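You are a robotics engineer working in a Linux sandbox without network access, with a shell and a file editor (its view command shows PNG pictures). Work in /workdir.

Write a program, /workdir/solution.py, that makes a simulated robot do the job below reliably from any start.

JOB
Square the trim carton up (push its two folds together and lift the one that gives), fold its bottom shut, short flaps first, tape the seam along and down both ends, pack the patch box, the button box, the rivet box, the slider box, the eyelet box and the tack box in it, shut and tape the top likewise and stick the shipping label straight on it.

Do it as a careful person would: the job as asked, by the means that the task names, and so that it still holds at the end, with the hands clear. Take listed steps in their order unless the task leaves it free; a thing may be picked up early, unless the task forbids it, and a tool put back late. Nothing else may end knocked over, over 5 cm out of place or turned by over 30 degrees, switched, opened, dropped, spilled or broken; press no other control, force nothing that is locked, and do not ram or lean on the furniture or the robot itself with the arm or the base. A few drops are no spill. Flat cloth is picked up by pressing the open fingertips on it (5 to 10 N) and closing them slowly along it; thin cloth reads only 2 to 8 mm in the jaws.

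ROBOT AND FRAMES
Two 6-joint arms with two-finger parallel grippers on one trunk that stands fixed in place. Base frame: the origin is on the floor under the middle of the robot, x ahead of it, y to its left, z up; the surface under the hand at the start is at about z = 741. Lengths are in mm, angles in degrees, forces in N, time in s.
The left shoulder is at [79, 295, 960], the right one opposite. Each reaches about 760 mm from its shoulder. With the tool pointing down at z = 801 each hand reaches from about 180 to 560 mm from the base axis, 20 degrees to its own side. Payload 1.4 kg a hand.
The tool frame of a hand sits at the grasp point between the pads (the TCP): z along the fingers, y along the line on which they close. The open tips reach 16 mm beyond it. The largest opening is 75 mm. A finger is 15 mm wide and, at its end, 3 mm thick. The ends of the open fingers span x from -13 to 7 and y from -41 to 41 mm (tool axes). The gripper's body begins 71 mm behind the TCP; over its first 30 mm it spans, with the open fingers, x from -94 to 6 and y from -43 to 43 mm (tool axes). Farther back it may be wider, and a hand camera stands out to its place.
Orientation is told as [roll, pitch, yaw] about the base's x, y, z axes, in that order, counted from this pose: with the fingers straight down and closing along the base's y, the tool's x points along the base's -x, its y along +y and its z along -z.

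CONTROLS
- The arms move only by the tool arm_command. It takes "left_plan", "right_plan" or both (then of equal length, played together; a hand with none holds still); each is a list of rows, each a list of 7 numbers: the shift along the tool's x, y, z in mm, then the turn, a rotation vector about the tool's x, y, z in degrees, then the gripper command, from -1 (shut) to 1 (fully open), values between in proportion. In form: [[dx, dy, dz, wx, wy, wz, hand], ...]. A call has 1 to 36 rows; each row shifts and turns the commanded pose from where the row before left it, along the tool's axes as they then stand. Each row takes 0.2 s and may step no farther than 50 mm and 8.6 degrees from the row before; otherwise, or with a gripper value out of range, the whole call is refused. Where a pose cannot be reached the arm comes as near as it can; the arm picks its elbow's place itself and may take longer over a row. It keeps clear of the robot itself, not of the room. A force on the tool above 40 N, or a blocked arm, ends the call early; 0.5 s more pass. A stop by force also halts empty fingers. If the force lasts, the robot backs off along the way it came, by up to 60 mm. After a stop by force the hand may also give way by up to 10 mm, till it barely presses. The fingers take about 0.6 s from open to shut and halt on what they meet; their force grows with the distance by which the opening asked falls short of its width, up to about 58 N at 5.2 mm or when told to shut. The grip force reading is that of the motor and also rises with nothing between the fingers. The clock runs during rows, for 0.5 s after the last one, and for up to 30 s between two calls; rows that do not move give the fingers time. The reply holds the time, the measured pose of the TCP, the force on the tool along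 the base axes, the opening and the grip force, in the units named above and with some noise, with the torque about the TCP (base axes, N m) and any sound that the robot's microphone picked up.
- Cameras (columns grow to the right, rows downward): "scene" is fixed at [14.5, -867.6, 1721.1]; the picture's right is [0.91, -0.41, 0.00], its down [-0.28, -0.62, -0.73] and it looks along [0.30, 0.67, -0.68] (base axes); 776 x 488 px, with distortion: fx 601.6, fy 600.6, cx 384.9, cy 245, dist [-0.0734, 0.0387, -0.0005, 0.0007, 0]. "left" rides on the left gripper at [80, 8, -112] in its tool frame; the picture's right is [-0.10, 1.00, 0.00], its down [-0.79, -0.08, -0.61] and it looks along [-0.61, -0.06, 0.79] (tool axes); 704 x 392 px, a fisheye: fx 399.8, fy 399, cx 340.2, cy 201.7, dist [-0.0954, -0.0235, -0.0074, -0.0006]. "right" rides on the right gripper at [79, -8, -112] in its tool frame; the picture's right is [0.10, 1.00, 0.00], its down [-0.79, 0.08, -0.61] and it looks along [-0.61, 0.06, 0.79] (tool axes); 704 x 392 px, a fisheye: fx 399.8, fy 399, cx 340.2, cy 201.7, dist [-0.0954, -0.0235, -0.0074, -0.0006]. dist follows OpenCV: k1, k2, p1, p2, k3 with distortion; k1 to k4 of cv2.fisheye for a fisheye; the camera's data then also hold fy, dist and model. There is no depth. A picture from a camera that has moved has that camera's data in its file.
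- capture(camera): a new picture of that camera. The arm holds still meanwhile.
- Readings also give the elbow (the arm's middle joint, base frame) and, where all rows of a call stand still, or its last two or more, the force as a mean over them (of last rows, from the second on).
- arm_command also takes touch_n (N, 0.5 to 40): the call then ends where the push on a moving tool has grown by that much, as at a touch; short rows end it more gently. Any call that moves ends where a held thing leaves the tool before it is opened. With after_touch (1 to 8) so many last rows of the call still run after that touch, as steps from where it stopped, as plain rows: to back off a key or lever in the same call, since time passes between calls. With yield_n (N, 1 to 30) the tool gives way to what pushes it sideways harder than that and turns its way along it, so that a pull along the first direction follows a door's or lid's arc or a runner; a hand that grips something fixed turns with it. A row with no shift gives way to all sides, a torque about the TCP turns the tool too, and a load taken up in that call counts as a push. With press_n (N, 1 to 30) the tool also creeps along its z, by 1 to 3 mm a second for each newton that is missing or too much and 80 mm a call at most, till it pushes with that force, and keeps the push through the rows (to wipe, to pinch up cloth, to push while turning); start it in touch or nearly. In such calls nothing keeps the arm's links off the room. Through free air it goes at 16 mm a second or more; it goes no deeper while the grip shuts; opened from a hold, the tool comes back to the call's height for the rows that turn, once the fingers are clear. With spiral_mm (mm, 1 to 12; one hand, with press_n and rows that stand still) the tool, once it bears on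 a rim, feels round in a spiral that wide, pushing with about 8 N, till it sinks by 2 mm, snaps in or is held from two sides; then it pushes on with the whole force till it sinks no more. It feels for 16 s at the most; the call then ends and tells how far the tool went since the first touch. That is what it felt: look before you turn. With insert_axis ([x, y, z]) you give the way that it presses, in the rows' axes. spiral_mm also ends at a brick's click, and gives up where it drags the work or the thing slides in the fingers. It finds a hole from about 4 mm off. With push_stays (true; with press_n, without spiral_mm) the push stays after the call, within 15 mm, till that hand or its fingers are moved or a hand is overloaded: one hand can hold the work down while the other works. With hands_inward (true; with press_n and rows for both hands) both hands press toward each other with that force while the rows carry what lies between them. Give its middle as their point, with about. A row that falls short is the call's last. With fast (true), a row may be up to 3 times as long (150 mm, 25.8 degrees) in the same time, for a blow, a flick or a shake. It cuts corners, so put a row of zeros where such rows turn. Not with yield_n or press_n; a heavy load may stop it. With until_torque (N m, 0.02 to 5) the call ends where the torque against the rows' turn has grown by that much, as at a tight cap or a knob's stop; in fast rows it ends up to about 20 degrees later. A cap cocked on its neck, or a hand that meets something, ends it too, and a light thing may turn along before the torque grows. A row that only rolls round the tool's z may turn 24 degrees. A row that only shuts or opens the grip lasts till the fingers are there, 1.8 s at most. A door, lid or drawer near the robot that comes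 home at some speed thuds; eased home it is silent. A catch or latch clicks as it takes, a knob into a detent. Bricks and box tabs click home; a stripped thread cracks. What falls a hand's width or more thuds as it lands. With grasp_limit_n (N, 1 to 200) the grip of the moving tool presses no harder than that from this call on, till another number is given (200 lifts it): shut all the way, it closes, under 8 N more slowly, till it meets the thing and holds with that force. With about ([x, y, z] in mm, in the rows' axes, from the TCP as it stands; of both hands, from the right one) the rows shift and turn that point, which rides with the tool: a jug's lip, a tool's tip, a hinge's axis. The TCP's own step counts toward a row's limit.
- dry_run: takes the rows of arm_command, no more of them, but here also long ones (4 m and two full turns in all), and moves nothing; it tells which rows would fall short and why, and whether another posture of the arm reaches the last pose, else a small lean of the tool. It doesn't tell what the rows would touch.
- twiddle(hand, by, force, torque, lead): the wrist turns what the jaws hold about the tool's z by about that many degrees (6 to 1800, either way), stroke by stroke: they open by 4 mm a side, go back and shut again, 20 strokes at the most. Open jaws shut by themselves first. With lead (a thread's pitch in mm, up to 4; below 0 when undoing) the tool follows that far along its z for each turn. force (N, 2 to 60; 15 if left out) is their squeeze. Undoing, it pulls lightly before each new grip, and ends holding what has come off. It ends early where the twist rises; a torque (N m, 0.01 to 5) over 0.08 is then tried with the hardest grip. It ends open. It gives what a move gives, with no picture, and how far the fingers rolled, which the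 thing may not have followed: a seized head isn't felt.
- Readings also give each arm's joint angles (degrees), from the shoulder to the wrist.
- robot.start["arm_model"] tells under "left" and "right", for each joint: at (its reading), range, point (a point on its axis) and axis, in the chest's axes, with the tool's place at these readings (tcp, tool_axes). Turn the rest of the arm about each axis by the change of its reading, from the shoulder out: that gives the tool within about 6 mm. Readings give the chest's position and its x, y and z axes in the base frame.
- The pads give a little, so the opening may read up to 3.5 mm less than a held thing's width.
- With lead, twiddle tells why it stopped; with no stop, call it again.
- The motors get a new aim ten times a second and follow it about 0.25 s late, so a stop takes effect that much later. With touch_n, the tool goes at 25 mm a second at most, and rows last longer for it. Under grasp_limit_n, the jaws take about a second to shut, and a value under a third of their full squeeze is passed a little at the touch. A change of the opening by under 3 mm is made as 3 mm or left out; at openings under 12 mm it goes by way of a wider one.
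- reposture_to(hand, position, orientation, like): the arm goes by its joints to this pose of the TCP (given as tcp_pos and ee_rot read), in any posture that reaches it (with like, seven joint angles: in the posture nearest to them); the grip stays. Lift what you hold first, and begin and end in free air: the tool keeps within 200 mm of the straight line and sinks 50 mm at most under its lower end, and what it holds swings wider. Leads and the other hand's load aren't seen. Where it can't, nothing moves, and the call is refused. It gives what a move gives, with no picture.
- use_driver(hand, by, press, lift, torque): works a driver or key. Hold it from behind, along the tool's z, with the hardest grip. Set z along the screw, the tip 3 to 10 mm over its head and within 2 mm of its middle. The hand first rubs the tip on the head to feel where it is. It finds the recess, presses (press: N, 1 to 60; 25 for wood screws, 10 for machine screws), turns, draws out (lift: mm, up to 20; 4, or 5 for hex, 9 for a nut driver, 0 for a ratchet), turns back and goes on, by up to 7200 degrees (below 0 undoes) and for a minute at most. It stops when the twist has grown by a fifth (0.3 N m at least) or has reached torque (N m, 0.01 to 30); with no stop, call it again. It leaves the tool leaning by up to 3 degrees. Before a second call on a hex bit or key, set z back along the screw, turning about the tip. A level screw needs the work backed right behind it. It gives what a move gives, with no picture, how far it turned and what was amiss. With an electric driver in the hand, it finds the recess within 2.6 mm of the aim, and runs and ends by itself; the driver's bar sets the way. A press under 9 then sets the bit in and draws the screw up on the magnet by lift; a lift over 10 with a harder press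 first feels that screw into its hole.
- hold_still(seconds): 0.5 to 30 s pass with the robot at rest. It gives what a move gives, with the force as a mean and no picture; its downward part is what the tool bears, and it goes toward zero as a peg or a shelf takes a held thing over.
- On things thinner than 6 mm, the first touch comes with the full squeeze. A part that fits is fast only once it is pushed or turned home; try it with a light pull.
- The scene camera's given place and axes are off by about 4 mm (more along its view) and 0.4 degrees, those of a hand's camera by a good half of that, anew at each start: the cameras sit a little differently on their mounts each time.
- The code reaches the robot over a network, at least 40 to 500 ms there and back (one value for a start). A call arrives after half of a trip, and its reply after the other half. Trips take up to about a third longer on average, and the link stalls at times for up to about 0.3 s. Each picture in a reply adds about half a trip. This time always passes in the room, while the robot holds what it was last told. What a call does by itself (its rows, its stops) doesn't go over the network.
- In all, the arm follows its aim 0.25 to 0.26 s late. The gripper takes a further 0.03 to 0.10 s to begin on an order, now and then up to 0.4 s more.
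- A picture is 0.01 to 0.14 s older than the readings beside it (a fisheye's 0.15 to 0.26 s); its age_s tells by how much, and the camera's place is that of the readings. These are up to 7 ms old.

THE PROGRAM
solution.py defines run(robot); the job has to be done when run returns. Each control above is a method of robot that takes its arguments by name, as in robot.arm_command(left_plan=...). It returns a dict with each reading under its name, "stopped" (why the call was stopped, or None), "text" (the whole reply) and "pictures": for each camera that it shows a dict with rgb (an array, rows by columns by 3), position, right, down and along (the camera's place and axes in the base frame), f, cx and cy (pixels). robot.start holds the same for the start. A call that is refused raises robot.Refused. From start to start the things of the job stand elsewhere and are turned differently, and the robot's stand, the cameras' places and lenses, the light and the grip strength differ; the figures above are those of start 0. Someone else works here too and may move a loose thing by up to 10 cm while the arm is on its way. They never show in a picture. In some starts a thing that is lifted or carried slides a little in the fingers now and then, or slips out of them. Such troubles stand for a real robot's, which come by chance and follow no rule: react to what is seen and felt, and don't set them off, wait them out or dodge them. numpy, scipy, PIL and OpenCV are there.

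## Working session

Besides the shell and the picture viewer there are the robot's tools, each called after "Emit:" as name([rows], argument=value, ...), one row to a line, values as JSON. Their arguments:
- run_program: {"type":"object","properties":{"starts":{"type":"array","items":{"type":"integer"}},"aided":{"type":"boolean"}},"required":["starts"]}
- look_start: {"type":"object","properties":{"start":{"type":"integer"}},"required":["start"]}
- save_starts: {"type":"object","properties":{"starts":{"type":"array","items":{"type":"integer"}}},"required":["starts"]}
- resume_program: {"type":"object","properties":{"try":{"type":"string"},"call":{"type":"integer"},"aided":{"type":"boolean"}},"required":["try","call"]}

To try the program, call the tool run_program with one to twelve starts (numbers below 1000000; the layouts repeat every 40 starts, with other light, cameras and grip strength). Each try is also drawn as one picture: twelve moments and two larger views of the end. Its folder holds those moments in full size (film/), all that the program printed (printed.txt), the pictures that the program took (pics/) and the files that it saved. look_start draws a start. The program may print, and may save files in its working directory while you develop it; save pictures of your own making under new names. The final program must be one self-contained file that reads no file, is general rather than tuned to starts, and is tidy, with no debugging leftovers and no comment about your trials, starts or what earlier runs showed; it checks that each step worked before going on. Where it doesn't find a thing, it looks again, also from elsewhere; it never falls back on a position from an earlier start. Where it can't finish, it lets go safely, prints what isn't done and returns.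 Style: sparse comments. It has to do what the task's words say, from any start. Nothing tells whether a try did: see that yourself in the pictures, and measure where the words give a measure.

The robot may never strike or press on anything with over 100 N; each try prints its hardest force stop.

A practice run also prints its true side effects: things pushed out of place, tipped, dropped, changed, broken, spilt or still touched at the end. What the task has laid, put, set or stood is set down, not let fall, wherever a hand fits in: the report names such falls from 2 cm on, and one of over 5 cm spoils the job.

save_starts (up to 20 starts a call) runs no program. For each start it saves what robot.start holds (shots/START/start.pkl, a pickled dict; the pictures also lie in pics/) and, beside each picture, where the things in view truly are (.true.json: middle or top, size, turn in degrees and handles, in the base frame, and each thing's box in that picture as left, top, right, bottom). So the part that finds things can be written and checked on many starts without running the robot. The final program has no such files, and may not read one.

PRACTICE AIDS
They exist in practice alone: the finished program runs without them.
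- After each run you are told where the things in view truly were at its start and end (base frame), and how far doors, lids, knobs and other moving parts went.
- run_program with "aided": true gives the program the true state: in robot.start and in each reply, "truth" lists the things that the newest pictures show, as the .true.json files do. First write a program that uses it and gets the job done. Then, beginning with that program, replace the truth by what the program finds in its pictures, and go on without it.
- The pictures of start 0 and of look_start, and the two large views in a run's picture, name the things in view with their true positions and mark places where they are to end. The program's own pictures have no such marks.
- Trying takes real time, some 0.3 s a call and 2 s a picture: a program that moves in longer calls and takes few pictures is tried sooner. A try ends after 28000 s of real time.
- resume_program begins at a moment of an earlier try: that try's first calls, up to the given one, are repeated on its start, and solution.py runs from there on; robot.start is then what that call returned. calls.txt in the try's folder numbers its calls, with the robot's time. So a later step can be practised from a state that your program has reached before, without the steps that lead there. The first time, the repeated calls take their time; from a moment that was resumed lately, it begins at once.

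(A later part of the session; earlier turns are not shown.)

```bash
cd /workdir; cat >> bot0.py <<'EOF'

import json, sys
class Rec:
    """dev: counts calls and logs the commanded poses so that a try can be resumed."""
    def __init__(self, r, b):
        self._r, self._b, self.n = r, b, RESUME["n"] if RESUME else 0
        self.start, self.Refused = r.start, r.Refused
        self.f = open("state.txt", "w")
    def __getattr__(self, name):
        def call(**kw):
            out = getattr(self._r, name)(**kw)
            self.n += 1
            b = self._b
            cmd = {s: [b.cmd[s][0].tolist(), b.cmd[s][1].tolist()] for s in SIDES}
            if out.get("stopped"): cmd = None
            last = {k: v for k, v in {**b.last, **out}.items() if k.startswith(SIDES) or k == "time_s"}
            self.f.write(json.dumps({"n": self.n, "cmd": cmd, "grip": b.grip, "last": last, "mem": b.mem}, default=lambda a: a.tolist()) + "\n"); self.f.flush()
            return out
        return call
def mkbot(robot):
    if RESUME: robot.start.update({k: v for k, v in RESUME["last"].items() if k not in robot.start})
    b = Bot(robot); b.mem = {}
    b.r = Rec(robot, b); b.mock = hasattr(type(robot), "mock")
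    if RESUME:
        if RESUME["cmd"]: b.cmd = {s: (np.array(v[0]), np.array(v[1])) for s, v in RESUME["cmd"].items()}
        b.grip, b.mem = RESUME["grip"], RESUME["mem"]
    return b
_tp = true_pose
def true_pose(b):
    return b.fake if b.mock else _tp(b)
def assume(b, c, e1, e3):
    b.fake = (V(*c), np.column_stack([e1, np.cross(e3, e1), e3]).astype(float), 0)
_play = Bot.play
def play2(self, paths, **kw):
    r = _play(self, paths, **kw)
    return r
EOF
sed -i 's/print(s\[0\], "%.0f" % self.last\["time_s"\]/print(s[0], "#%d" % self.r.n/' bot0.py
cat > mk.py <<'EOF'
"""mk.py test.py [try call]: builds solution.py and runs it on the mock."""
import sys, json, os, types, traceback
R = None
if len(sys.argv) > 2:
    f = sys.argv[2] + "/state.txt"
    if os.path.exists(f):
        R = [d for d in map(json.loads, open(f)) if d["n"] == int(sys.argv[3])][0]
    else:
        R = {"n": int(sys.argv[3]), "cmd": None, "grip": {"left": -1, "right": -1}, "mem": {}, "last": {}}
src = open("base.py").read() + "RESUME = %r\n" % R + open("bot0.py").read() + open(sys.argv[1]).read()
open("solution.py", "w").write(src)
os.chdir("tmp")
M = {}
exec(compile(src, "/workdir/solution.py", "exec"), M)
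import numpy as np, pickle
class Mock:
    mock = True
    class Refused(Exception): pass
    def __init__(s):
        d = pickle.load(open("/workdir/shots/7/start.pkl", "rb"))
        s.start = d; s.t = 0
        s.kin = {h: M["Kin"](d["arm_model"][h], np.array(d["chest position"])) for h in M["SIDES"]}
        if R and R["last"]: d.update(R["last"])
        elif R: d.update({"left_tcp_pos": [412,276,872], "left_ee_rot": [-45,0,-2], "right_tcp_pos": [388,-240,912], "right_ee_rot": [-11,-25,2]})
        s.P = {h: (np.array(d[h + "_tcp_pos"], float), M["rpy"](*d[h + "_ee_rot"])) for h in M["SIDES"]}
        if R and R["cmd"]: s.P = {h: tuple(map(np.array, v)) for h, v in R["cmd"].items()}
        s.q = {h: s.kin[h].ik(*s.P[h], np.array(d[h + "_joint angles"])[M["Kin"].J])[0] for h in M["SIDES"]}
        s.w = {h: 75 for h in M["SIDES"]}
        d.update(s.reply())
    def reply(s):
        d = {"stopped": None, "time_s": s.t, "text": ""}
        for h in M["SIDES"]:
            d.update({h + "_tcp_pos": s.P[h][0].tolist(), h + "_ee_rot": M["to_rpy"](s.P[h][1]).tolist(), h + "_force": [0,0,0], h + "_torque": [0,0,0], h + "_grip_width": s.w[h], h + "_joint angles": np.insert(s.q[h], 2, 0).tolist()})
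        return d
    def arm_command(s, left_plan=None, right_plan=None, **kw):
        for h, rows in (("left", left_plan), ("right", right_plan)):
            mg = 99
            for r in rows or []:
                assert np.linalg.norm(r[:3]) <= 50 and np.linalg.norm(r[3:6]) <= 8.6, r
                p, Rm = s.P[h]
                s.P[h] = p + Rm @ r[:3], Rm @ M["from_rotvec"](r[3:6]); s.w[h] = round(37.5 * (r[6] + 1))
                s.q[h] = s.kin[h].ik(*s.P[h], s.q[h])[0]
                mg = min(mg, s.kin[h].margin(s.q[h]))
            if mg < 6: M["print"]("LOW MARGIN", h, round(mg), s.q[h].round())
        s.t += 0.2 * len(left_plan or right_plan) + 0.8
        return s.reply()
    def hold_still(s, seconds): return s.reply()
    def capture(s, camera): return {"pictures": s.start["pictures"]}
try:
    m = Mock(); M["run"](m); print("mock ok, %.0f s" % m.t)
except Exception:
    print("".join(traceback.format_exc().splitlines(True)[-9:]))
print("".join(l for l in open("log.txt") if l.split()[:1] in (["LOW"], ["UNREACHABLE"], ["NO"], ["!"])))
EOF
python3 - <<'EOF'
s=open('/workdir/t1.py').read()
s=s.replace("b = Bot(robot)\n","b = mkbot(robot); assume(b,(415,-3,830),EY,EX)\n")
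s=s.replace("b.go(left=(p+V(-30,0,120),R,1), right=(V(330,-380,1000),rpy(0,-10,0)))","b.go(left=(p+V(-30,0,120),R,1), right=(V(340,-340,1000),rpy(0,-20,0)))")
s=s.replace("    c,m,n,Z = standing(b)","    assume(b,(390,-50,876),rz(55)@EY,-EZ)\n    c,m,n,Z = standing(b)")
open('/workdir/t1.py','w').write(s)
EOF
python3 mk.py t1.py runs/014_start7 29
```

```text
  File "/workdir/solution.py", line 379, in run
    b.go(left=(p+V(-30,0,120),R,1), right=(V(340,-340,1000),rpy(0,-20,0)))
    ~~~~^^^^^^^^^^^^^^^^^^^^^^^^^^^^^^^^^^^^^^^^^^^^^^^^^^^^^^^^^^^^^^^^^^
  File "/workdir/solution.py", line 232, in go
    return self.play({s: self.line(self.cmd[s], t, t[2] if len(t) > 2 else self.grip[s], n) for s, t in tg.items()}, **kw)
           ~~~~~~~~~^^^^^^^^^^^^^^^^^^^^^^^^^^^^^^^^^^^^^^^^^^^^^^^^^^^^^^^^^^^^^^^^^^^^^^^^^^^^^^^^^^^^^^^^^^^^^^^^^^^^^^
  File "/workdir/solution.py", line 191, in play
    raise RuntimeError("unreachable")
RuntimeError: unreachable

UNREACHABLE left [382. 276. 992.] [-45.   0.  -2.] [-14.  29.  77.  88.  47. -22.] 8
```

```bash
cd /workdir; sed -i 's/b.go(left=(p+V(-30,0,120),R,1), right/b.go(left=(p+V(-30,0,120),rpy(-40,-20,-10),1), right/' t1.py; python3 mk.py t1.py runs/014_start7 29
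```

```text
    m = Mock(); M["run"](m); print("mock ok, %.0f s" % m.t)
                ~~~~~~~~^^^
  File "/workdir/solution.py", line 409, in run
    b.move(**{side:(p[0]+EZ*40,R,-1)})
    ~~~~~~^^^^^^^^^^^^^^^^^^^^^^^^^^^^
  File "/workdir/solution.py", line 253, in move
    print("NO IK", s, I(t[0]), I(to_rpy(t[1]))); raise RuntimeError("no ik")
                                                 ^^^^^^^^^^^^^^^^^^^^^^^^^^^
RuntimeError: no ik

NO IK right 521,-141,1043 0,-12,-35
```

```bash
cd /workdir; python3 - <<'EOF'
s=open('/workdir/t1.py').read()
s=s.replace("""        R = axes(-EZ*cos(lean)-m*sin(lean), m)
        def pt(th, r=62, off=0):
""","""        def pt(th, r=62, off=0):
            l = lean if s > 0 else np.interp(th, [0,90], [30,8])
            R = axes(-EZ*cos(l)-m*sin(l), m)
""").replace("(p[0]+EZ*40,R,-1)","(p[0]+EZ*35,p[1],-1)").replace("(pt(90)[0]+EZ*100,R)","(pt(90)[0]+EZ*100,pt(45)[1])").replace("V(300,300*s,1030),rpy(0,-15,0)","V(340,300*s,1030),rpy(0,-25,0)")
open('/workdir/t1.py','w').write(s)
EOF
python3 mk.py t1.py runs/014_start7 29
```

```text
    m = Mock(); M["run"](m); print("mock ok, %.0f s" % m.t)
                ~~~~~~~~^^^
  File "/workdir/solution.py", line 410, in run
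    b.move(**{side:(p[0]+EZ*35,p[1],-1)})
    ~~~~~~^^^^^^^^^^^^^^^^^^^^^^^^^^^^^^^
  File "/workdir/solution.py", line 253, in move
    print("NO IK", s, I(t[0]), I(to_rpy(t[1]))); raise RuntimeError("no ik")
                                                 ^^^^^^^^^^^^^^^^^^^^^^^^^^^
RuntimeError: no ik

NO IK right 516,-138,1038 0,-30,-35
```

```bash
cd /workdir; cat > k8.py <<'EOF'
from dev import *
for z in (1040,1010,980,930):
  for y,x in ((-138,516),(-110,480),(-60,400)):
    out=[]
    for l in (10,20,30,40,50,60):
        q,e=reach('right',V(x,y,z),rpy(0,-l,-35)); out.append('%3d'%KIN['right'].margin(q) if e<1 else '  x')
    print(z,x,y,*out, reach('right',V(x,y,z),rpy(0,-30,-35))[0])
EOF
python3 k8.py
```

```text
1040 516 -138   x   x   x   9  24  34 [ 24.1  54.6  10.1  88.  115.4  55.3]
1040 480 -110   x   x   x   8  19  30 [ 29.4  44.8  27.6  88.  116.8  61. ]
1040 400 -60   x   x   x   2   5   7 [ 41.3  31.9  49.7  88.  119.1  74.2]
1010 516 -138   x   x   4  19  32  34 [ 24.1  45.   35.4  83.1 115.4  55.4]
1010 480 -110   x   x   7  17  27  31 [ 29.4  37.9  47.4  80.6 116.8  61. ]
1010 400 -60   x   1   6  10  13  14 [ 41.3  28.9  61.5  81.8 119.1  74.2]
980 516 -138   x   x  15  27  39  34 [ 24.1  40.8  49.9  72.8 115.4  55.4]
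980 480 -110   x   5  16  25  34  31 [ 29.4  35.4  58.6  72.  116.8  61. ]
980 400 -60   4   9  13  17  20  21 [ 41.3  27.5  70.5  74.2 119.1  74.2]
930 516 -138   0  16  27  38  43  34 [ 24.1  38.9  64.5  60.1 115.4  55.4]
930 480 -110   9  19  27  36  41  31 [ 29.4  34.5  71.5  60.  116.8  61. ]
930 400 -60  16  21  25  28  30  28 [ 41.3  27.5  81.9  62.8 119.1  74.2]
```

```bash
cd /workdir; python3 - <<'EOF'
s=open('/workdir/t1.py').read()
s=s.replace("np.interp(th, [0,90], [30,8])","np.interp(th, [0,90], [36,12])").replace("(p[0]+EZ*35,p[1],-1)","(p[0]+EZ*50,p[1] if s>0 else axes(-EZ*cos(45)-m*sin(45), m),-1)").replace("off=35","off=40").replace("pt(45)[1]","pt(0)[1]")
open('/workdir/t1.py','w').write(s)
EOF
python3 mk.py t1.py runs/014_start7 29
```

```text
mock ok, 63 s
LOW MARGIN right 3 [ 37.  33.  50.  85. 124.  68.]
```

Emit:
resume_program(try="runs/014_start7", call=29, aided=true)

```text
start 7: the program crashed; ended at 124 s after 51 calls; force stops 0; side effects: tc carton left bottom is still touched; picture: runs/024_start7/film.png
truly, at the start (base frame, mm): trim carton middle [406.0, -35.0, 743.0], turned -93.0 degrees; patch box middle [633.0, 15.0, 759.0], turned -124.0 degrees; trim carton inside top [361.0, -33.0, 829.0], turned -93.0 degrees; button box middle [359.0, 185.0, 757.0], turned 148.0 degrees; rivet box middle [633.0, 206.0, 755.0], turned -108.0 degrees; slider box middle [594.0, 301.0, 755.0], turned -48.0 degrees; eyelet box middle [635.0, -131.0, 754.0], turned 81.0 degrees; tack box middle [361.0, 346.0, 754.0], turned 72.0 degrees; shipping label middle [516.0, -414.0, 815.0], turned -85.0 degrees; trim carton front bottom flap middle [312.0, -30.0, 743.0], turned to 0.0 degrees (shut 90.0, open 0.0);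 trim carton left bottom flap middle [318.0, 5.0, 750.0], turned to 0.0 degrees (shut 90.0, open 0.0); trim carton left wall middle [408.0, 1.0, 750.0], turned to 2.0 degrees (shut 90.0, open 0.0); trim carton back bottom flap middle [305.0, -200.0, 753.0], turned to 0.0 degrees (shut 90.0, open 0.0); trim carton back wall middle [398.0, -204.0, 753.0], turned to 178.0 degrees (shut 90.0, open 0.0); trim carton right bottom flap middle [307.0, -235.0, 746.0], turned to -0.0 degrees (shut 90.0, open 0.0); trim carton right wall middle [397.0, -240.0, 746.0], turned to 2.0 degrees (shut 90.0, open 0.0)
truly, at the end (base frame, mm): trim carton middle [382.0, -169.0, 877.0], turned -30.0 degrees; patch box middle [633.0, 15.0, 759.0], turned -124.0 degrees; trim carton inside top [426.0, -94.0, 922.0], turned -30.0 degrees; button box middle [354.0, 208.0, 757.0], turned 164.0 degrees; rivet box middle [633.0, 206.0, 755.0], turned -108.0 degrees; slider box middle [594.0, 301.0, 755.0], turned -48.0 degrees; eyelet box middle [641.0, -134.0, 754.0], turned 84.0 degrees; tack box middle [361.0, 346.0, 754.0], turned 72.0 degrees; shipping label middle [516.0, -414.0, 815.0], turned -85.0 degrees; trim carton back wall middle [519.0, -63.0, 877.0], turned to 112.6 degrees (shut 90.0, open 0.0); trim carton back bottom flap middle [524.0, -55.0, 970.0], turned to -12.4 degrees (shut 90.0, open 0.0); trim carton front bottom flap middle [382.0, -170.0, 971.0], turned to -1.5 degrees (shut 90.0, open 0.0); trim carton left bottom flap middle [350.0, -60.0, 967.0], turned to 9.1 degrees (shut 90.0, open 0.0); trim carton right wall middle [556.0, -177.0, 877.0], turned to 67.4 degrees (shut 90.0, open 0.0); trim carton left wall middle [346.0, -54.0, 877.0], turned to 67.4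 degrees (shut 90.0, open 0.0); trim carton right bottom flap middle [556.0, -178.0, 967.0], turned to -0.0 degrees (shut 90.0, open 0.0)
truly, parts that move: trim carton front bottom flap turns from 90 (shut) to 0 (open) degrees: 0 at the start, -5.9 to 1.2 on the way, -1.5 at the end; trim carton left bottom flap turns from 90 (shut) to 0 (open) degrees: 0 at the start, 0 to 19.1 on the way, 9.1 at the end; trim carton left wall turns from 90 (shut) to 0 (open) degrees: 2 at the start, 2 to 88.9 on the way, 67.4 at the end; trim carton back bottom flap turns from 90 (shut) to 0 (open) degrees: 0 at the start, -40.6 to 1.3 on the way, -12.4 at the end; trim carton back wall turns from 90 (shut) to 0 (open) degrees: 178 at the start, 91.1 to 178 on the way, 112.6 at the end; trim carton right bottom flap turns from 90 (shut) to 0 (open) degrees: -0 at the start, -0 to -0 on the way, -0 at the end; trim carton right wall turns from 90 (shut) to 0 (open) degrees: 2 at the start, 2 to 88.9 on the way, 67.4 at the end; trim carton right top flap turns from 90 (shut) to 0 (open) degrees: 0 at the start, 0 to 0.1 on the way, 0.1 at the end
Traceback (most recent call last):
  File "solution.py", line 415, in run
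    b.go(**{side:(pt(90)[0]+EZ*100,pt(0)[1])},step=15)
    ~~~~^^^^^^^^^^^^^^^^^^^^^^^^^^^^^^^^^^^^^^^^^^^^^^
  File "solution.py", line 232, in go
    return self.play({s: self.line(self.cmd[s], t, t[2] if len(t) > 2 else self.grip[s], n) for s, t in tg.items()}, **kw)
           ~~~~~~~~~^^^^^^^^^^^^^^^^^^^^^^^^^^^^^^^^^^^^^^^^^^^^^^^^^^^^^^^^^^^^^^^^^^^^^^^^^^^^^^^^^^^^^^^^^^^^^^^^^^^^^^
  File "solution.py", line 191, in play
    raise RuntimeError("unreachable")
RuntimeError: unreachable
```

```bash
cd /workdir; cat runs/024_start7/log.txt
```

```text
      C 415,-3,830 e1 3,100,1 e3 100,-3,0 1 bw=91 lw=89 rw=89
l #31 380,274,988 -40,-20,-10 e 0,0,2 1,0,0 F 1,0,1 w 74.9  
r #31 340,-340,1000 0,-20,0 e -1,-1,-4 0,0,0 F -2,0,-2 w 0.0  
l #32 276,103,952 57,-33,-132 e 4,2,0 1,0,1 F 2,0,1 w 74.9  
l #33 311,40,916 57,-33,-132 e 3,0,6 0,-2,0 F -2,3,1 w 74.9  
      C 423,-22,824 e1 13,99,11 e3 99,-12,-2 12 bw=105 lw=75
l #35 314,40,935 57,-33,-132 e 2,1,0 0,-2,0 F 0,0,-3 w 35.5  
l #36 321,40,948 57,-33,-132 e 6,-9,19 -1,-6,-2 F 0,-1,0 w 2.7  
      C 419,-10,821 e1 19,96,20 e3 98,-17,-13 36 bbf=-41 bw=134 lw=46 rw=46
l #38 354,39,1021 47,-39,-126 e 7,1,7 1,-4,0 F -2,0,-2 w 2.7  
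      C 414,6,862 e1 15,98,14 e3 91,-8,-40 33 bbf=-35 bw=129 lw=51 rw=51
l #40 407,37,1068 30,-46,-114 e 4,2,1 2,-3,0 F -4,1,-3 w 2.7  
      C 395,-5,897 e1 19,98,1 e3 60,-10,-79 27 bbf=-26 bw=125 lw=55 rw=55
l #42 308,-97,1068 30,-46,-57 e 2,7,-4 3,-1,-1 F -1,7,-3 w 2.7  
      C 351,-86,884 e1 -72,68,15 e3 42,59,-69 29 bbf=-27 bw=125 lw=55 rw=55
l #44 307,-99,1040 30,-46,-57 e 6,-5,13 -1,-2,-1 F 2,-4,4 w 2.7  
      C 353,-94,884 e1 -68,72,13 e3 44,54,-72 40 bbf=-26 bw=138 lw=42 rw=42
l #46 337,-56,1034 21,-48,-51 e 7,-10,23 -3,-4,0 F 2,-5,8 w 2.7  
      C 369,-74,894 e1 -66,75,7 e3 36,40,-84 46 bbf=-22 bw=145 lw=35 rw=35
l #48 377,1,1010 9,-50,-42 e 18,-10,38 -4,-6,1 F 2,-1,6 w 2.7  
      C 400,-46,892 e1 -61,79,-3 e3 18,10,-98 46 bbf=-14 bw=146 lw=34 rw=34
l #50 406,43,976 0,-50,-35 e 13,-15,43 -5,-6,0 F 0,-1,7 w 2.7  
      C 410,-63,877 e1 -72,70,-3 e3 1,-3,-100 25 bbf=-7 bw=119 lw=61 rw=61
l #52 406,43,976 0,-50,-35 e 10,-10,30 -4,-5,0 F 0,1,4 w 37.4  
l #53 406,43,1046 0,-50,-35 e 0,1,-2 0,-1,0 F -2,1,-2 w 37.4  
      C 402,-63,877 e1 -75,66,0 e3 -2,-2,-100 21 bbf=-13 bw=116 lw=64 rw=64
[401.84888782 -62.74786296   0.        ] [-0.7495651   0.66193064 -0.        ] 927.7619244921542
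l #55 268,56,1047 0,-20,-41 e 0,2,-2 0,-1,0 F -1,4,-5 w 0.0  
l #56 268,56,997 0,-20,-41 e 3,-1,-2 1,0,0 F 1,-3,2 w 0.0  
l #57 314,15,994 0,-20,-41 e -1,1,2 0,-1,0 F -4,4,-2 w 0.0  
l #58 331,0,979 0,-20,-41 e -2,2,3 1,-1,0 F -3,3,-1 w 0.0  
      C 418,-95,876 e1 -70,72,2 e3 -2,1,-100 19 bbf=-12 bw=115 ftf=2 lbf=2 lw=65
l #60 342,-10,957 0,-20,-41 e 1,0,9 0,-1,0 F -2,2,1 w 0.0  
l #61 344,-12,935 0,-20,-41 e 5,-5,21 -2,-3,0 F 0,0,5 w 0.0  
      C 442,-121,876 e1 -73,69,2 e3 -2,1,-100 17 bbf=-12 bw=113 ftf=2 lbf=7 lw=67
l #63 340,-8,909 0,-20,-41 e 17,-20,37 -6,-6,0 F -1,1,9 w 0.0  
l #64 331,0,892 0,-20,-41 e 24,-26,40 -8,-7,0 F 0,0,11 w 0.0  
      C 442,-121,876 e1 -73,69,2 e3 -2,1,-100 17 bbf=-12 bw=113 fbf=-6 ftf=2 lbf=19 lw=67
l #66 344,-12,1035 0,-20,-41 e 0,1,1 0,-1,0 F 0,1,0 w 0.0  
      C 447,-119,877 e1 -78,63,-1 e3 -2,-4,-100 19 bbf=-12 bw=113 lbf=6 lw=67
l #68 340,300,1030 0,-25,0 e -1,1,2 0,0,0 F 3,-1,2 w 0.0  
      C 441,-106,877 e1 -83,56,2 e3 -1,2,-100 15 ftf=2 lbf=6 lw=67 rw=67
r #70 520,-167,1054 0,-45,-41 e -3,-1,4 1,-1,0 F 4,3,3 w 0.0  
r #71 520,-167,1004 0,-36,-41 e -3,-1,8 0,-1,0 F 1,0,2 w 0.0  
r #72 475,-127,1000 0,-31,-41 e 1,-3,-1 0,0,0 F 6,4,3 w 0.0  
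r #73 460,-114,986 0,-24,-41 e 0,-2,6 0,-1,0 F 3,0,2 w 0.0  
      C 450,-114,877 e1 -79,62,0 e3 0,0,-100 20 bbf=-12 bw=113 lbf=6 lw=67 rw=67
r #75 450,-106,963 0,-17,-41 e -1,1,7 0,-1,0 F -3,-2,0 w 0.0  
r #76 449,-104,942 0,-12,-41 e -2,1,8 0,-1,0 F 1,0,2 w 0.0  
      C 450,-114,877 e1 -79,62,0 e3 0,0,-100 20 bbf=-12 bw=113 lbf=6 lw=67 rw=67
r #78 453,-108,916 0,-12,-41 e 1,2,9 0,-1,0 F 0,0,0 w 0.0  
r #79 462,-116,898 0,-12,-41 e -3,7,16 2,-1,0 F 0,1,2 w 0.0  
      C 451,-116,877 e1 -79,61,0 e3 0,0,-100 19 bbf=-12 bw=113 lbf=9 lw=67 rw=67
UNREACHABLE right [ 449. -104. 1042.] [ -0. -36. -41.] [ 35.  35.  46.  88. 125.  73.] 8
```

View /workdir/runs/024_start7/film.png

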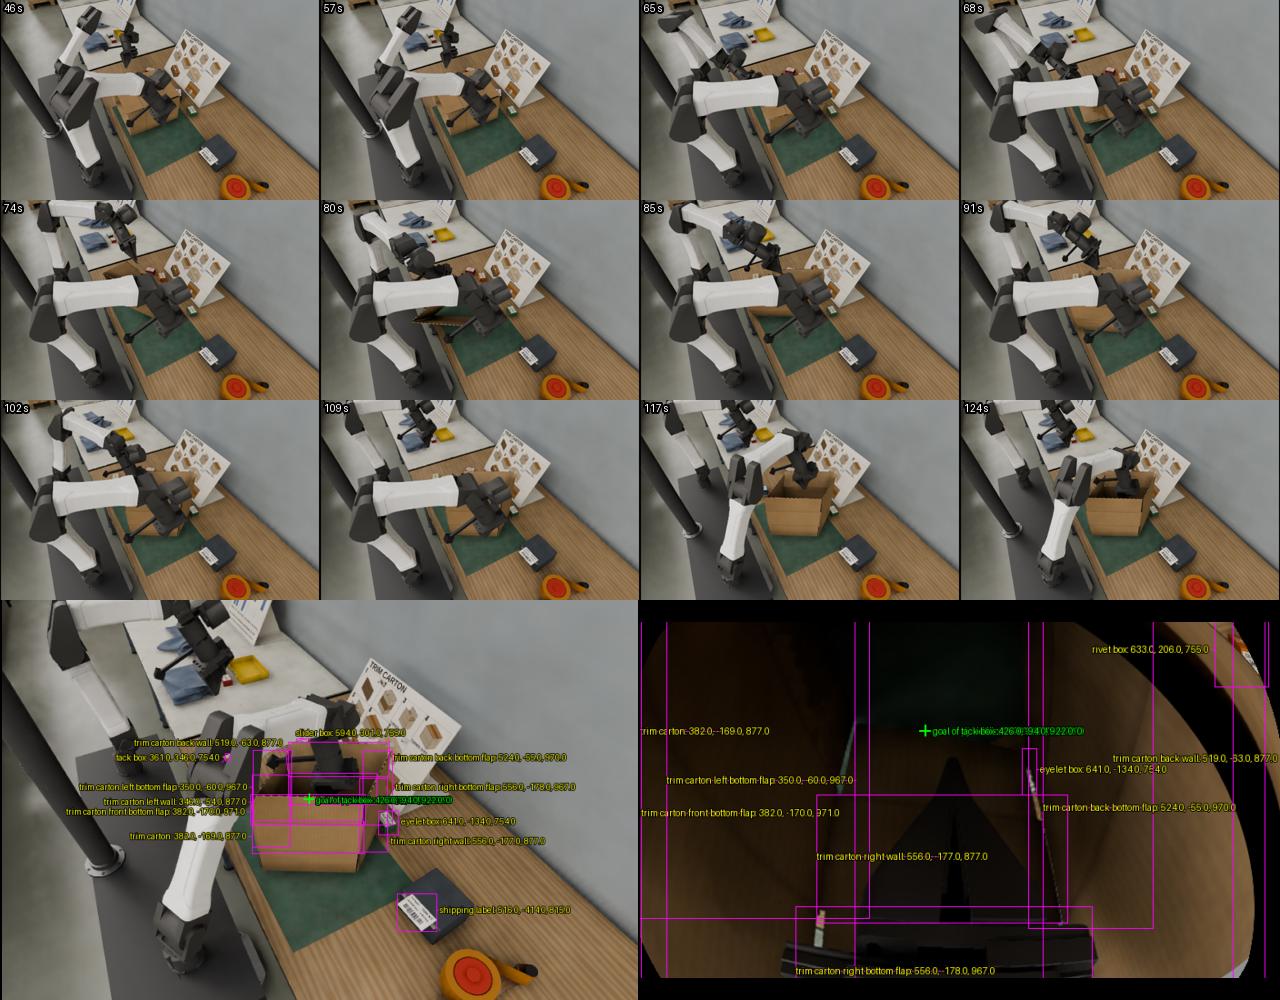

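```bash
cd /workdir; cat > geo.py <<'EOF'
import numpy as np, math
def hand_pts(w, side):
    P, L = [], []
    for z in np.arange(16, -72, -8.):
        t = 3 + (16 - z) * 0.2
        for x in np.linspace(7, -13 - (16 - z) * 0.93, 2 + int((16 - z) / 15)):
            for s in (1, -1):
                for y in (w / 2, min(w / 2 + t, 50)):
                    P.append((x, s * y, z)); L.append("tip" if z > -10 else "finger")
    for x in np.linspace(-94, 6, 7):
        for y in np.linspace(-43, 43, 6):
            for z in (-71, -86, -101):
                P.append((x, y, z)); L.append("body")
    for z in np.arange(-110, -260, -20.):
        for a in np.arange(0, 6.28, .6):
            P.append((-44 + 42 * math.cos(a), 42 * math.sin(a), z)); L.append("wrist")
    cy = 8 if side == "left" else -8
    a, d = np.array([-.61, 0, .79]), np.array([-.79, 0, -.61])
    for i in (-21, 0, 21):
        for j in (-21, 0, 21):
            for k in (-30, -12, 6):
                P.append(np.array([80, cy + j, -112]) + d * i + a * k); L.append("cam")
    for f in (.2, .4, .6, .8):
        P.append((6 + 74 * f, cy * f, -105 - 10 * f)); L.append("stick")
    return np.array(P, float), np.array(L)
def arm_pts(kin, q):
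    _, _, pts, _ = kin.chain(q)
    return np.vstack([np.linspace(pts[2], pts[3], 8), np.linspace(pts[1], pts[2], 6)])
def carton_boxes(c, R, fl):
    e1, e2, e3 = R.T
    B = []
    for nm, n, t, d, hw in (("l", e1, e2, 121.5, 85), ("r", -e1, e2, 121.5, 85), ("b", e2, e1, 86.5, 120), ("f", -e2, e1, 86.5, 120)):
        B.append((nm + "w", c + n * d, np.column_stack([n, t, e3]), np.array([2, hw, 50.5])))
        for e, s in (("b", -1), ("t", 1)):
            a = math.radians(fl.get(nm + e, 0))
            f = s * e3 * math.cos(a) - n * math.sin(a)
            B.append((nm + e + "f", c + n * d + s * e3 * 50 + f * 42, np.column_stack([np.cross(t, f), t, f]), np.array([2, hw - 2, 42])))
    return B
def dist(P, box):
    X = np.abs((P - box[1]) @ box[2]) - box[3]
    return np.linalg.norm(np.maximum(X, 0), axis=1) + np.minimum(X.max(1), 0)
def gun_pts():
    P, L = [], []
    for x in np.arange(-130, 1, 13.):
        for y in (-14, 14):
            for z in (-11, 11): P.append((x, y, z)); L.append("ghandle")
    for a in np.arange(0, 6.28, .4):
        for z in (-29, 0, 29):
            P.append((61 + 52 * math.cos(a), 32 + 52 * math.sin(a), z)); L.append("groll")
            P.append((169 + 12 * math.cos(a), -24 + 12 * math.sin(a), z)); L.append("groller")
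    return np.array(P, float), np.array(L)
EOF
python3 - <<'EOF'
s=open('/workdir/mk.py').read()
s=s.replace("import numpy as np, pickle","import numpy as np, pickle\nsys.path.insert(0,'/workdir'); import geo\nfrom scipy.spatial.distance import cdist")
s=s.replace(s[s.index("    def arm_command"):s.index("    def hold_still")],'''    def cloud(s, h):
        P, L = geo.hand_pts(s.w[h], h)
        g = s.b.mem.get("gun") if h == "right" else None
        if g is not None:
            G, GL = geo.gun_pts(); P = np.vstack([P, G @ np.array(g[1]).T + g[0]]); L = np.r_[L, GL]
        return P @ s.P[h][1].T + s.P[h][0], L
    def arm_command(s, left_plan=None, right_plan=None, **kw):
        plans = {h: r for h, r in (("left", left_plan), ("right", right_plan)) if r}
        low = {}
        def note(k, v, lim):
            if v < lim: low[k] = min(low.get(k, 99), round(v))
        B = [("table", np.array([700, 0, 641.]), np.eye(3), np.array([500, 1200, 100])), ("plate", np.array([25, 0, 690.]), np.eye(3), np.array([135, 400, 100]))]
        if getattr(s.b, "fake", None): B += geo.carton_boxes(s.b.fake[0], s.b.fake[1], s.b.flaps)
        for i in range(len(left_plan or right_plan)):
            for h, rows in plans.items():
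                r = rows[i]
                assert np.linalg.norm(r[:3]) <= 50 and np.linalg.norm(r[3:6]) <= 8.6, r
                p, Rm = s.P[h]
                s.P[h] = p + Rm @ r[:3], Rm @ M["from_rotvec"](r[3:6]); s.w[h] = round(37.5 * (r[6] + 1))
                s.q[h] = s.kin[h].ik(*s.P[h], s.q[h])[0]
                note(h[0] + ":joint", s.kin[h].margin(s.q[h]), 6)
            C = {h: s.cloud(h) for h in M["SIDES"]}
            A = {h: geo.arm_pts(s.kin[h], s.q[h]) for h in M["SIDES"]}
            for h in plans:
                P, L = C[h]; k = (L != "tip") & (L != "groller")
                for box in B:
                    d = geo.dist(P[k], box); note(h[0] + ":" + L[k][d.argmin()] + "-" + box[0], d.min(), 12)
                    note(h[0] + ":arm-" + box[0], geo.dist(A[h], box).min() - 35, 12)
            d = cdist(C["left"][0], C["right"][0]); a, b = np.unravel_index(d.argmin(), d.shape); note("hands:" + C["left"][1][a] + "-" + C["right"][1][b], d.min(), 30)
            note("arms", cdist(A["left"], A["right"]).min() - 70, 30)
            for h, o in (("left", "right"), ("right", "left")):
                note(h[0] + "hand-otherarm", cdist(C[h][0], A[o]).min() - 35, 30)
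                note(h[0] + "hand-ownarm", cdist(C[h][0][C[h][1] != "wrist"], np.vstack([A[h][8:], np.linspace(s.kin[h].pt[0] * [1,1,0] + [0,0,790], s.kin[h].pt[0] * [1,1,0] + [0,0,960], 5)])).min() - 45, 20)
        if low: M["print"]("!", "#%d" % (s.b.r.n + 1), " ".join("%s=%d" % kv for kv in low.items()))
        s.t += 0.2 * len(left_plan or right_plan) + 0.8
        return s.reply()
''')
open('/workdir/mk.py','w').write(s)
s=open('/workdir/bot0.py').read()
s=s.replace('b.mock = hasattr(type(robot), "mock")','b.mock = hasattr(type(robot), "mock")\n    if b.mock: robot.b = b')
s=s.replace("def assume(b, c, e1, e3):\n","def assume(b, c, e1, e3, **fl):\n    b.flaps = fl\n")
open('/workdir/bot0.py','w').write(s)
EOF
cp t1.py t4.py; python3 mk.py t1.py runs/014_start7 29 | head -8
echo '{"n":53,"cmd":null,"grip":{"left":-1,"right":0},"mem":{},"last":{"left_tcp_pos":[412,276,872],"left_ee_rot":[-45,0,-2],"right_tcp_pos":[475,-152,1039],"right_ee_rot":[0,-45,90]}}' > runs/022_start7/state.txt
```

```text
mock ok, 63 s
! #35 l:finger-bbf=-2
! #57 l:finger-lbf=1
! #58 l:finger-lbf=-2
! #60 l:finger-lbf=7
! #61 l:body-lbf=8
! #63 l:body-lbf=-1
! #64 l:wrist-lbf=-1 l:finger-lw=4 l:finger-lbf=-1
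```

```bash
cd /workdir; ls runs/024_start7/pics | head -20; python3 crop.py tmp/a.png 3 runs/024_start7/film/02_65s.png:180,60,420,280 runs/024_start7/film/07_91s.png:200,20,440,240
```

```text
040_scene.json
040_scene.png
045_scene.json
045_scene.png
048_scene.json
048_scene.png
050_scene.json
050_scene.png
052_scene.json
052_scene.png
054_scene.json
054_scene.png
056_scene.json
056_scene.png
058_scene.json
058_scene.png
060_scene.json
060_scene.png
062_scene.json
062_scene.png
```

View /workdir/tmp/a.png

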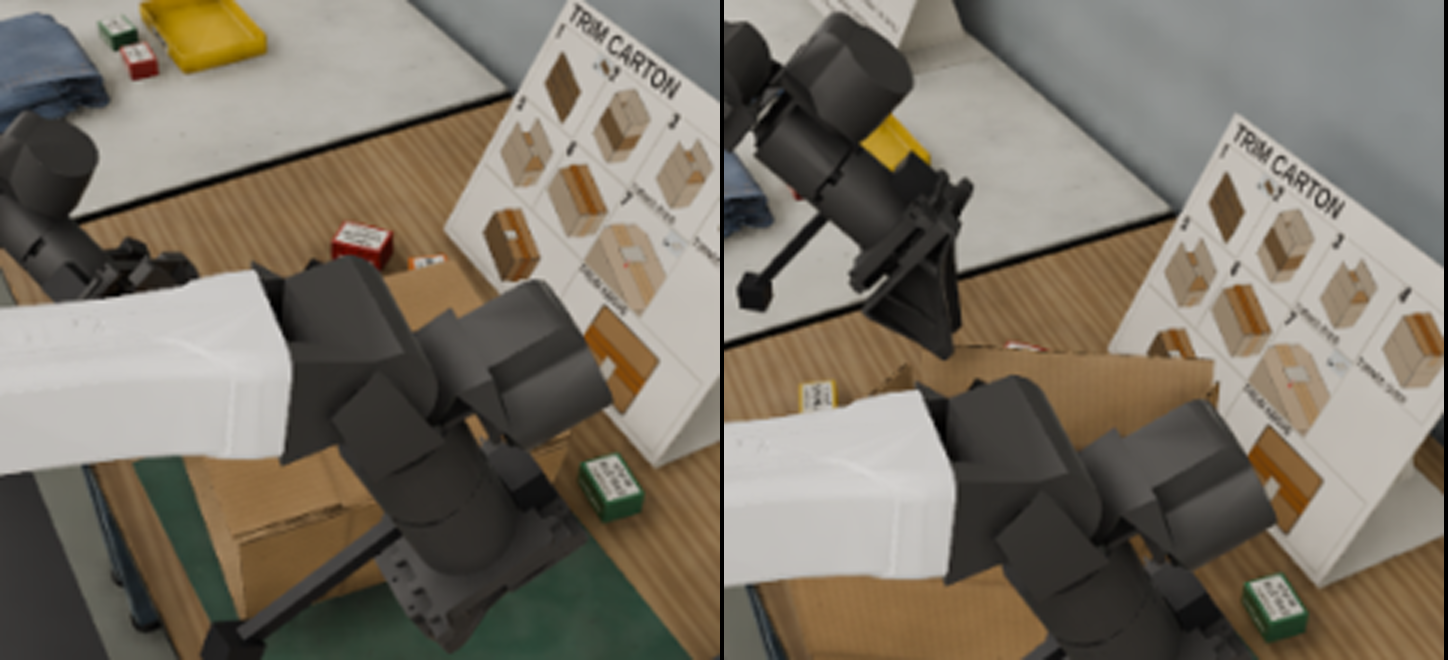

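```bash
cd /workdir; cat >> bot0.py <<'EOF'
def shortpose(c, m, Z, s, th, r=58, off=0, up=0):
    l = np.interp(th, [0, 90, 135], [25, 32, 24])
    R = axes(-EZ*cos(l) - s*m*sin(l), s*m)
    return c + m*s*(121-r*sin(th)+off*cos(th)) + EZ*(Z-3+r*cos(th)+off*sin(th)+up) - R@V(np.interp(th,[0,60,90],[-13,-3,7]),0,16), R, -1
def both(f):
    return dict(left=f(1), right=f(-1))
EOF
cat > t1.py <<'EOF'
def run(robot):
    b = mkbot(robot); assume(b,(403,-36,877),rz(-3)@EY,-EZ)
    b.look()
    c,m,n,Z = standing(b)
    print(c,m,Z)
    b.go(right=(V(440,-230,1050),rpy(15,-45,60),-1))
    b.move(**both(lambda s: shortpose(c,m,Z,s,0,off=50,up=10)))
    for th in (0,25,50,70,90,115,135):
        assume(b,(403,-36,877),rz(-3)@EY,-EZ,lb=th,rb=th)
        b.go(**both(lambda s: shortpose(c,m,Z,s,th)),step=10)
        b.look()
    b.look("right")
    b.go(**both(lambda s: shortpose(c,m,Z,s,90,up=10)),step=10)
    b.go(**both(lambda s: shortpose(c,m,Z,s,20,up=10)),step=15)
    b.look(); b.look("left")
    b.hold(5)
EOF
python3 mk.py t1.py runs/022_start7 53
```

```text
mock ok, 18 s
! #55 r:joint=2
! #56 r:joint=3
! #57 l:finger-lbf=6 r:finger-rbf=6
! #69 l:finger-lbf=8 r:finger-rbf=8
```

Emit:
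resume_program(try="runs/022_start7", call=53, aided=true)

```text
start 7: the program ran to its end; ended at 113 s after 23 calls; force stops 0; side effects: none; picture: runs/025_start7/film.png
truly, at the start (base frame, mm): trim carton middle [406.0, -35.0, 743.0], turned -93.0 degrees; patch box middle [633.0, 15.0, 759.0], turned -124.0 degrees; trim carton inside top [361.0, -33.0, 829.0], turned -93.0 degrees; button box middle [359.0, 185.0, 757.0], turned 148.0 degrees; rivet box middle [633.0, 206.0, 755.0], turned -108.0 degrees; slider box middle [594.0, 301.0, 755.0], turned -48.0 degrees; eyelet box middle [635.0, -131.0, 754.0], turned 81.0 degrees; tack box middle [361.0, 346.0, 754.0], turned 72.0 degrees; shipping label middle [516.0, -414.0, 815.0], turned -85.0 degrees; trim carton front bottom flap middle [312.0, -30.0, 743.0], turned to 0.0 degrees (shut 90.0, open 0.0); trim carton left bottom flap middle [318.0, 5.0, 750.0], turned to 0.0 degrees (shut 90.0, open 0.0); trim carton left wall middle [408.0, 1.0, 750.0], turned to 2.0 degrees (shut 90.0, open 0.0); trim carton back bottom flap middle [305.0, -200.0, 753.0], turned to 0.0 degrees (shut 90.0, open 0.0); trim carton back wall middle [398.0, -204.0, 753.0], turned to 178.0 degrees (shut 90.0, open 0.0); trim carton right bottom flap middle [307.0, -235.0, 746.0], turned to -0.0 degrees (shut 90.0, open 0.0); trim carton right wall middle [397.0, -240.0, 746.0], turned to 2.0 degrees (shut 90.0, open 0.0)
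truly, at the end (base frame, mm): trim carton middle [311.0, -9.0, 877.0], turned -62.0 degrees; patch box middle [633.0, 15.0, 759.0], turned -124.0 degrees; trim carton inside top [388.0, 32.0, 922.0], turned -62.0 degrees; button box middle [358.0, 188.0, 757.0], turned 149.0 degrees; rivet box middle [633.0, 206.0, 755.0], turned -108.0 degrees; eyelet box middle [635.0, -131.0, 754.0], turned 81.0 degrees; shipping label middle [516.0, -414.0, 815.0], turned -85.0 degrees; trim carton right bottom flap middle [453.0, -130.0, 967.0], turned to 1.5 degrees (shut 90.0, open 0.0); trim carton left bottom flap middle [339.0, 82.0, 967.0], turned to 1.5 degrees (shut 90.0, open 0.0); trim carton right wall middle [453.0, -132.0, 877.0], turned to 50.7 degrees (shut 90.0, open 0.0); trim carton left wall middle [340.0, 83.0, 877.0], turned to 50.7 degrees (shut 90.0, open 0.0); trim carton front bottom flap middle [310.0, -9.0, 971.0], turned to -1.2 degrees (shut 90.0, open 0.0); trim carton back bottom flap middle [485.0, -37.0, 971.0], turned to -5.5 degrees (shut 90.0, open 0.0); trim carton back wall middle [481.0, -39.0, 877.0], turned to 129.3 degrees (shut 90.0, open 0.0); trim carton right top flap middle [453.0, -131.0, 788.0], turned to -0.0 degrees (shut 90.0, open 0.0); trim carton left top flap middle [340.0, 84.0, 788.0], turned to -0.5 degrees (shut 90.0, open 0.0)
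truly, parts that move: trim carton front bottom flap turns from 90 (shut) to 0 (open) degrees: 0 at the start, -9.4 to 0.6 on the way, -1.2 at the end; trim carton left bottom flap turns from 90 (shut) to 0 (open) degrees: 0 at the start, 0 to 13.4 on the way, 1.5 at the end; trim carton left wall turns from 90 (shut) to 0 (open) degrees: 2 at the start, 2 to 88.9 on the way, 50.7 at the end; trim carton back bottom flap turns from 90 (shut) to 0 (open) degrees: 0 at the start, -26.9 to 4.2 on the way, -5.5 at the end; trim carton back wall turns from 90 (shut) to 0 (open) degrees: 178 at the start, 91.1 to 178 on the way, 129.3 at the end; trim carton right bottom flap turns from 90 (shut) to 0 (open) degrees: -0 at the start, -0 to 13.7 on the way, 1.5 at the end; trim carton right wall turns from 90 (shut) to 0 (open) degrees: 2 at the start, 2 to 88.9 on the way, 50.7 at the end; trim carton right top flap turns from 90 (shut) to 0 (open) degrees: 0 at the start, 0 to 0 on the way, -0 at the end
```

```bash
cd /workdir; cat > last.sh <<'EOF'
#!/bin/bash
d=$(ls -d /workdir/runs/* | tail -1); echo $d; cat $d/log.txt; cp $d/film.png /workdir/tmp/film.png
EOF
chmod +x last.sh; ./last.sh
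```

```text
/workdir/runs/025_start7
      C 403,-33,877 e1 15,99,0 e3 -2,0,-100 15 bbf=-2 bw=109 lw=71 rw=71
[403.44759724 -33.31123361   0.        ] [ 0.1499967  0.9886865 -0.       ] 927.73343596105
r #55 440,-230,1050 15,-45,60 e 1,0,-5 0,1,0 F 6,0,3 w 0.0  
l #56 432,154,1002 0,-25,-99 e 0,1,-4 1,0,1 F -5,1,-4 w 0.0  
r #56 375,-221,1002 0,-25,81 e 2,-2,-1 1,1,0 F 0,-1,0 w 0.0  
l #57 424,105,992 0,-25,-99 e 1,3,3 0,-1,0 F -1,1,0 w 0.0  
r #57 383,-171,992 0,-25,81 e -2,-3,0 0,1,0 F -2,0,-1 w 0.0  
      C 405,-34,877 e1 16,99,0 e3 0,0,-100 16 bbf=-2 bw=109 lw=71 rw=71
l #59 420,77,988 0,-27,-99 e 2,12,7 2,-1,1 F 0,4,0 w 0.0  
r #59 387,-144,988 0,-27,81 e -1,-11,3 -1,0,-1 F 0,-2,1 w 0.0  
      C 406,-28,877 e1 17,98,0 e3 0,0,-100 16 bbf=-2 bw=109 lbf=8 lw=71 rbf=9 rw=71
l #61 417,54,974 0,-29,-99 e 5,17,11 2,-2,1 F 4,4,6 w 0.0  
r #61 390,-121,974 0,-29,81 e 1,-17,6 -2,0,-1 F 0,-4,2 w 0.0  
      C 414,-31,877 e1 0,100,0 e3 -3,0,-100 26 bbf=-6 bw=122 fbf=-5 lbf=13 lw=58 rbf=14 rw=58
l #63 415,40,959 0,-30,-99 e 7,14,11 2,-2,1 F 2,3,3 w 0.0  
r #63 392,-107,959 0,-30,81 e 5,-14,8 -2,-1,-1 F 1,-3,5 w 0.0  
      C 418,-35,877 e1 -5,100,0 e3 0,0,-100 46 bbf=-8 bw=146 fbf=-6 lbf=8 lw=34 rbf=10 rw=34
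l #65 413,31,942 0,-32,-99 e 7,10,12 1,-2,1 F 2,2,5 w 0.0  
r #65 394,-98,942 0,-32,81 e 10,-8,15 0,-3,-1 F 1,-3,5 w 0.0  
      C 411,-31,877 e1 -8,100,0 e3 0,0,-100 54 bbf=-8 bw=156 fbf=-7 lbf=8 lw=24 rbf=10 rw=24
l #67 414,36,918 0,-28,-99 e 10,4,35 -3,-3,1 F 1,5,12 w 0.0  
r #67 393,-102,918 0,-28,81 e 17,-3,35 3,-5,-1 F -2,-6,12 w 0.0  
      C 414,-31,877 e1 -7,100,0 e3 0,0,-100 57 bbf=-9 bw=159 fbf=-9 lbf=8 lw=21 rbf=10 rw=21
l #69 415,46,901 0,-24,-99 e 15,-3,50 -5,-5,1 F 0,6,15 w 0.0  
r #69 391,-113,901 0,-24,81 e 23,9,50 6,-7,-1 F 0,-4,17 w 0.0  
      C 417,-29,877 e1 -7,100,0 e3 0,0,-100 58 bbf=-12 bw=160 fbf=-9 lbf=7 lw=20 rbf=10 rw=20
      C 417,-29,877 e1 -7,100,0 e3 0,0,-100 58 bbf=-12 bw=160 fbf=-9 lbf=7 lw=20 rbf=10 rw=20
l #72 413,31,952 0,-32,-99 e 4,8,7 1,-2,1 F -3,5,1 w 0.0  
r #72 394,-98,952 0,-32,81 e 6,-5,3 0,-1,-1 F -4,-4,-2 w 0.0  
l #73 421,82,999 0,-27,-99 e 0,1,2 0,-1,0 F -1,1,-1 w 0.0  
r #73 386,-149,999 0,-27,81 e 0,0,-7 0,1,0 F -1,1,-1 w 0.0  
      C 399,-23,877 e1 -29,96,1 e3 4,2,-100 32 bbf=-6 bw=129 lw=51 rw=51
      C 396,-24,877 e1 -32,95,0 e3 0,0,-100 31 bbf=-6 bw=129 lw=51 rw=51
      C 396,-24,877 e1 -32,95,0 e3 0,0,-100 31 bbf=-6 bw=129 lw=51 rw=51
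```

```bash
cd /workdir; cat >> bot0.py <<'EOF'
def push(b, step=10, gain=1.0, lim=60, **tg):
    """Moves to the targets with the lag of the last move added."""
    new = {}
    for s, t in tg.items():
        p, R = b.pose(s)
        lag = (b.cmd[s][0] - p) * gain
        lag *= min(1, lim / (np.linalg.norm(lag) + 1e-9))
        w = rotvec(b.cmd[s][1] @ R.T) * gain
        new[s] = (t[0] + lag, from_rotvec(w) @ t[1], *t[2:])
    return b.go(step=step, **new)
Bot.push = push
def walls(b):
    """true frame of a standing carton from its long walls"""
    c, m, n, Z = standing(b)
    if b.mock: return c, m, n, Z, 90
    t = b.truth
    m = rz(t["trim carton"]["yaw"]) @ EX; m = m if m[1] > 0 else -m
    cur = {x["name"]: x for x in b.last["truth"]}
    g = [v["now"] if "back" not in k else 180 - v["now"] for k, v in cur.items() if k.endswith("wall")][0]
    return c, m, np.cross(m, EZ), Z, g
EOF
cat > t1.py <<'EOF'
def run(robot):
    b = mkbot(robot); assume(b,(403,-10,877),rz(-3)@EY,-EZ)
    p,R = b.cmd["right"]
    b.go(right=(p+V(8,45,10),R),step=10); b.look()
    for k in range(4):
        c,m,n,Z,g = walls(b)
        if abs(g-90)<2: break
        p,R = b.cmd["right"]
        b.go(right=(p+m*170*sin(90-g),R),step=10); b.look()
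    b.go(right=(*b.cmd["right"],0),n=3)
    p,R = b.cmd["right"]
    b.go(right=(p+V(0,-40,50),R)); b.look()
    c,m,n,Z,g = walls(b)
    print(c,m,Z,g)
    b.go(right=(V(440,-210,1050),rpy(15,-45,60),-1))
    sp = lambda th, **k: both(lambda s: shortpose(c-n*s*12,m,Z,s,th,r=68,**k))
    b.move(**sp(0,off=50,up=0))
    for th in (0,15,30,45,60,75,90,105,120,135,135):
        assume(b,(403,-10,877),rz(-3)@EY,-EZ,lb=th,rb=th)
        b.push(**sp(th))
        b.look()
    b.look("right")
    b.go(**sp(90,up=10),step=10)
    b.go(**sp(20,up=10),step=15)
    b.look(); b.look("left")
    b.hold(5)
EOF
python3 - <<'EOF'
import json
from base import *
d={"n":49,"cmd":{"left":[[412,276,872],rpy(-45,0,-2).tolist()],"right":[[477,-110,993],rpy(0,-45,90).tolist()]},"grip":{"left":-1,"right":-1},"mem":{},"last":{"left_tcp_pos":[412,276,872],"left_ee_rot":[-45,0,-2],"right_tcp_pos":[483,-105,1011],"right_ee_rot":[0,-45,90]}}
open('/workdir/runs/022_start7/state.txt','a').write(json.dumps(d)+"\n")
EOF
sed -n '/^49/p;/^50/p;/^48/p' runs/022_start7/calls.txt; python3 mk.py t1.py runs/022_start7 49
```

```text
48 79.5 s arm_command
49 79.7 s capture
50 81.5 s arm_command
  File "/workdir/solution.py", line 411, in run
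    b.go(right=(p+V(0,-40,50),R)); b.look()
    ~~~~^^^^^^^^^^^^^^^^^^^^^^^^^
  File "/workdir/solution.py", line 232, in go
    return self.play({s: self.line(self.cmd[s], t, t[2] if len(t) > 2 else self.grip[s], n) for s, t in tg.items()}, **kw)
           ~~~~~~~~~^^^^^^^^^^^^^^^^^^^^^^^^^^^^^^^^^^^^^^^^^^^^^^^^^^^^^^^^^^^^^^^^^^^^^^^^^^^^^^^^^^^^^^^^^^^^^^^^^^^^^^
  File "/workdir/solution.py", line 191, in play
    raise RuntimeError("unreachable")
RuntimeError: unreachable

! #50 r:finger-rbf=5 r:finger-bbf=-1
UNREACHABLE right [ 485. -105. 1053.] [  0. -45.  90.] [ 14.  43.  33.  88.  47. -70.] 14
```

```bash
cd /workdir; sed -i 's/b.go(right=(p+V(0,-40,50),R)); b.look()/b.go(right=(p+V(0,-30,30),rpy(0,-55,90))); b.look()/; s/b.go(right=(V(440,-210,1050),rpy(15,-45,60),-1))/b.move(right=(V(440,-200,1045),rpy(15,-50,60),-1))/' t1.py; python3 mk.py t1.py runs/022_start7 49
```

```text
mock ok, 27 s
! #50 r:finger-rbf=5 r:finger-bbf=-1
! #69 hands:body-body=28
! #71 hands:body-body=21
! #73 hands:body-body=22
! #75 hands:body-body=28 l:finger-lbf=8 r:finger-rbf=8
! #77 l:finger-lbf=8 r:finger-rbf=8
! #80 hands:body-body=28
```

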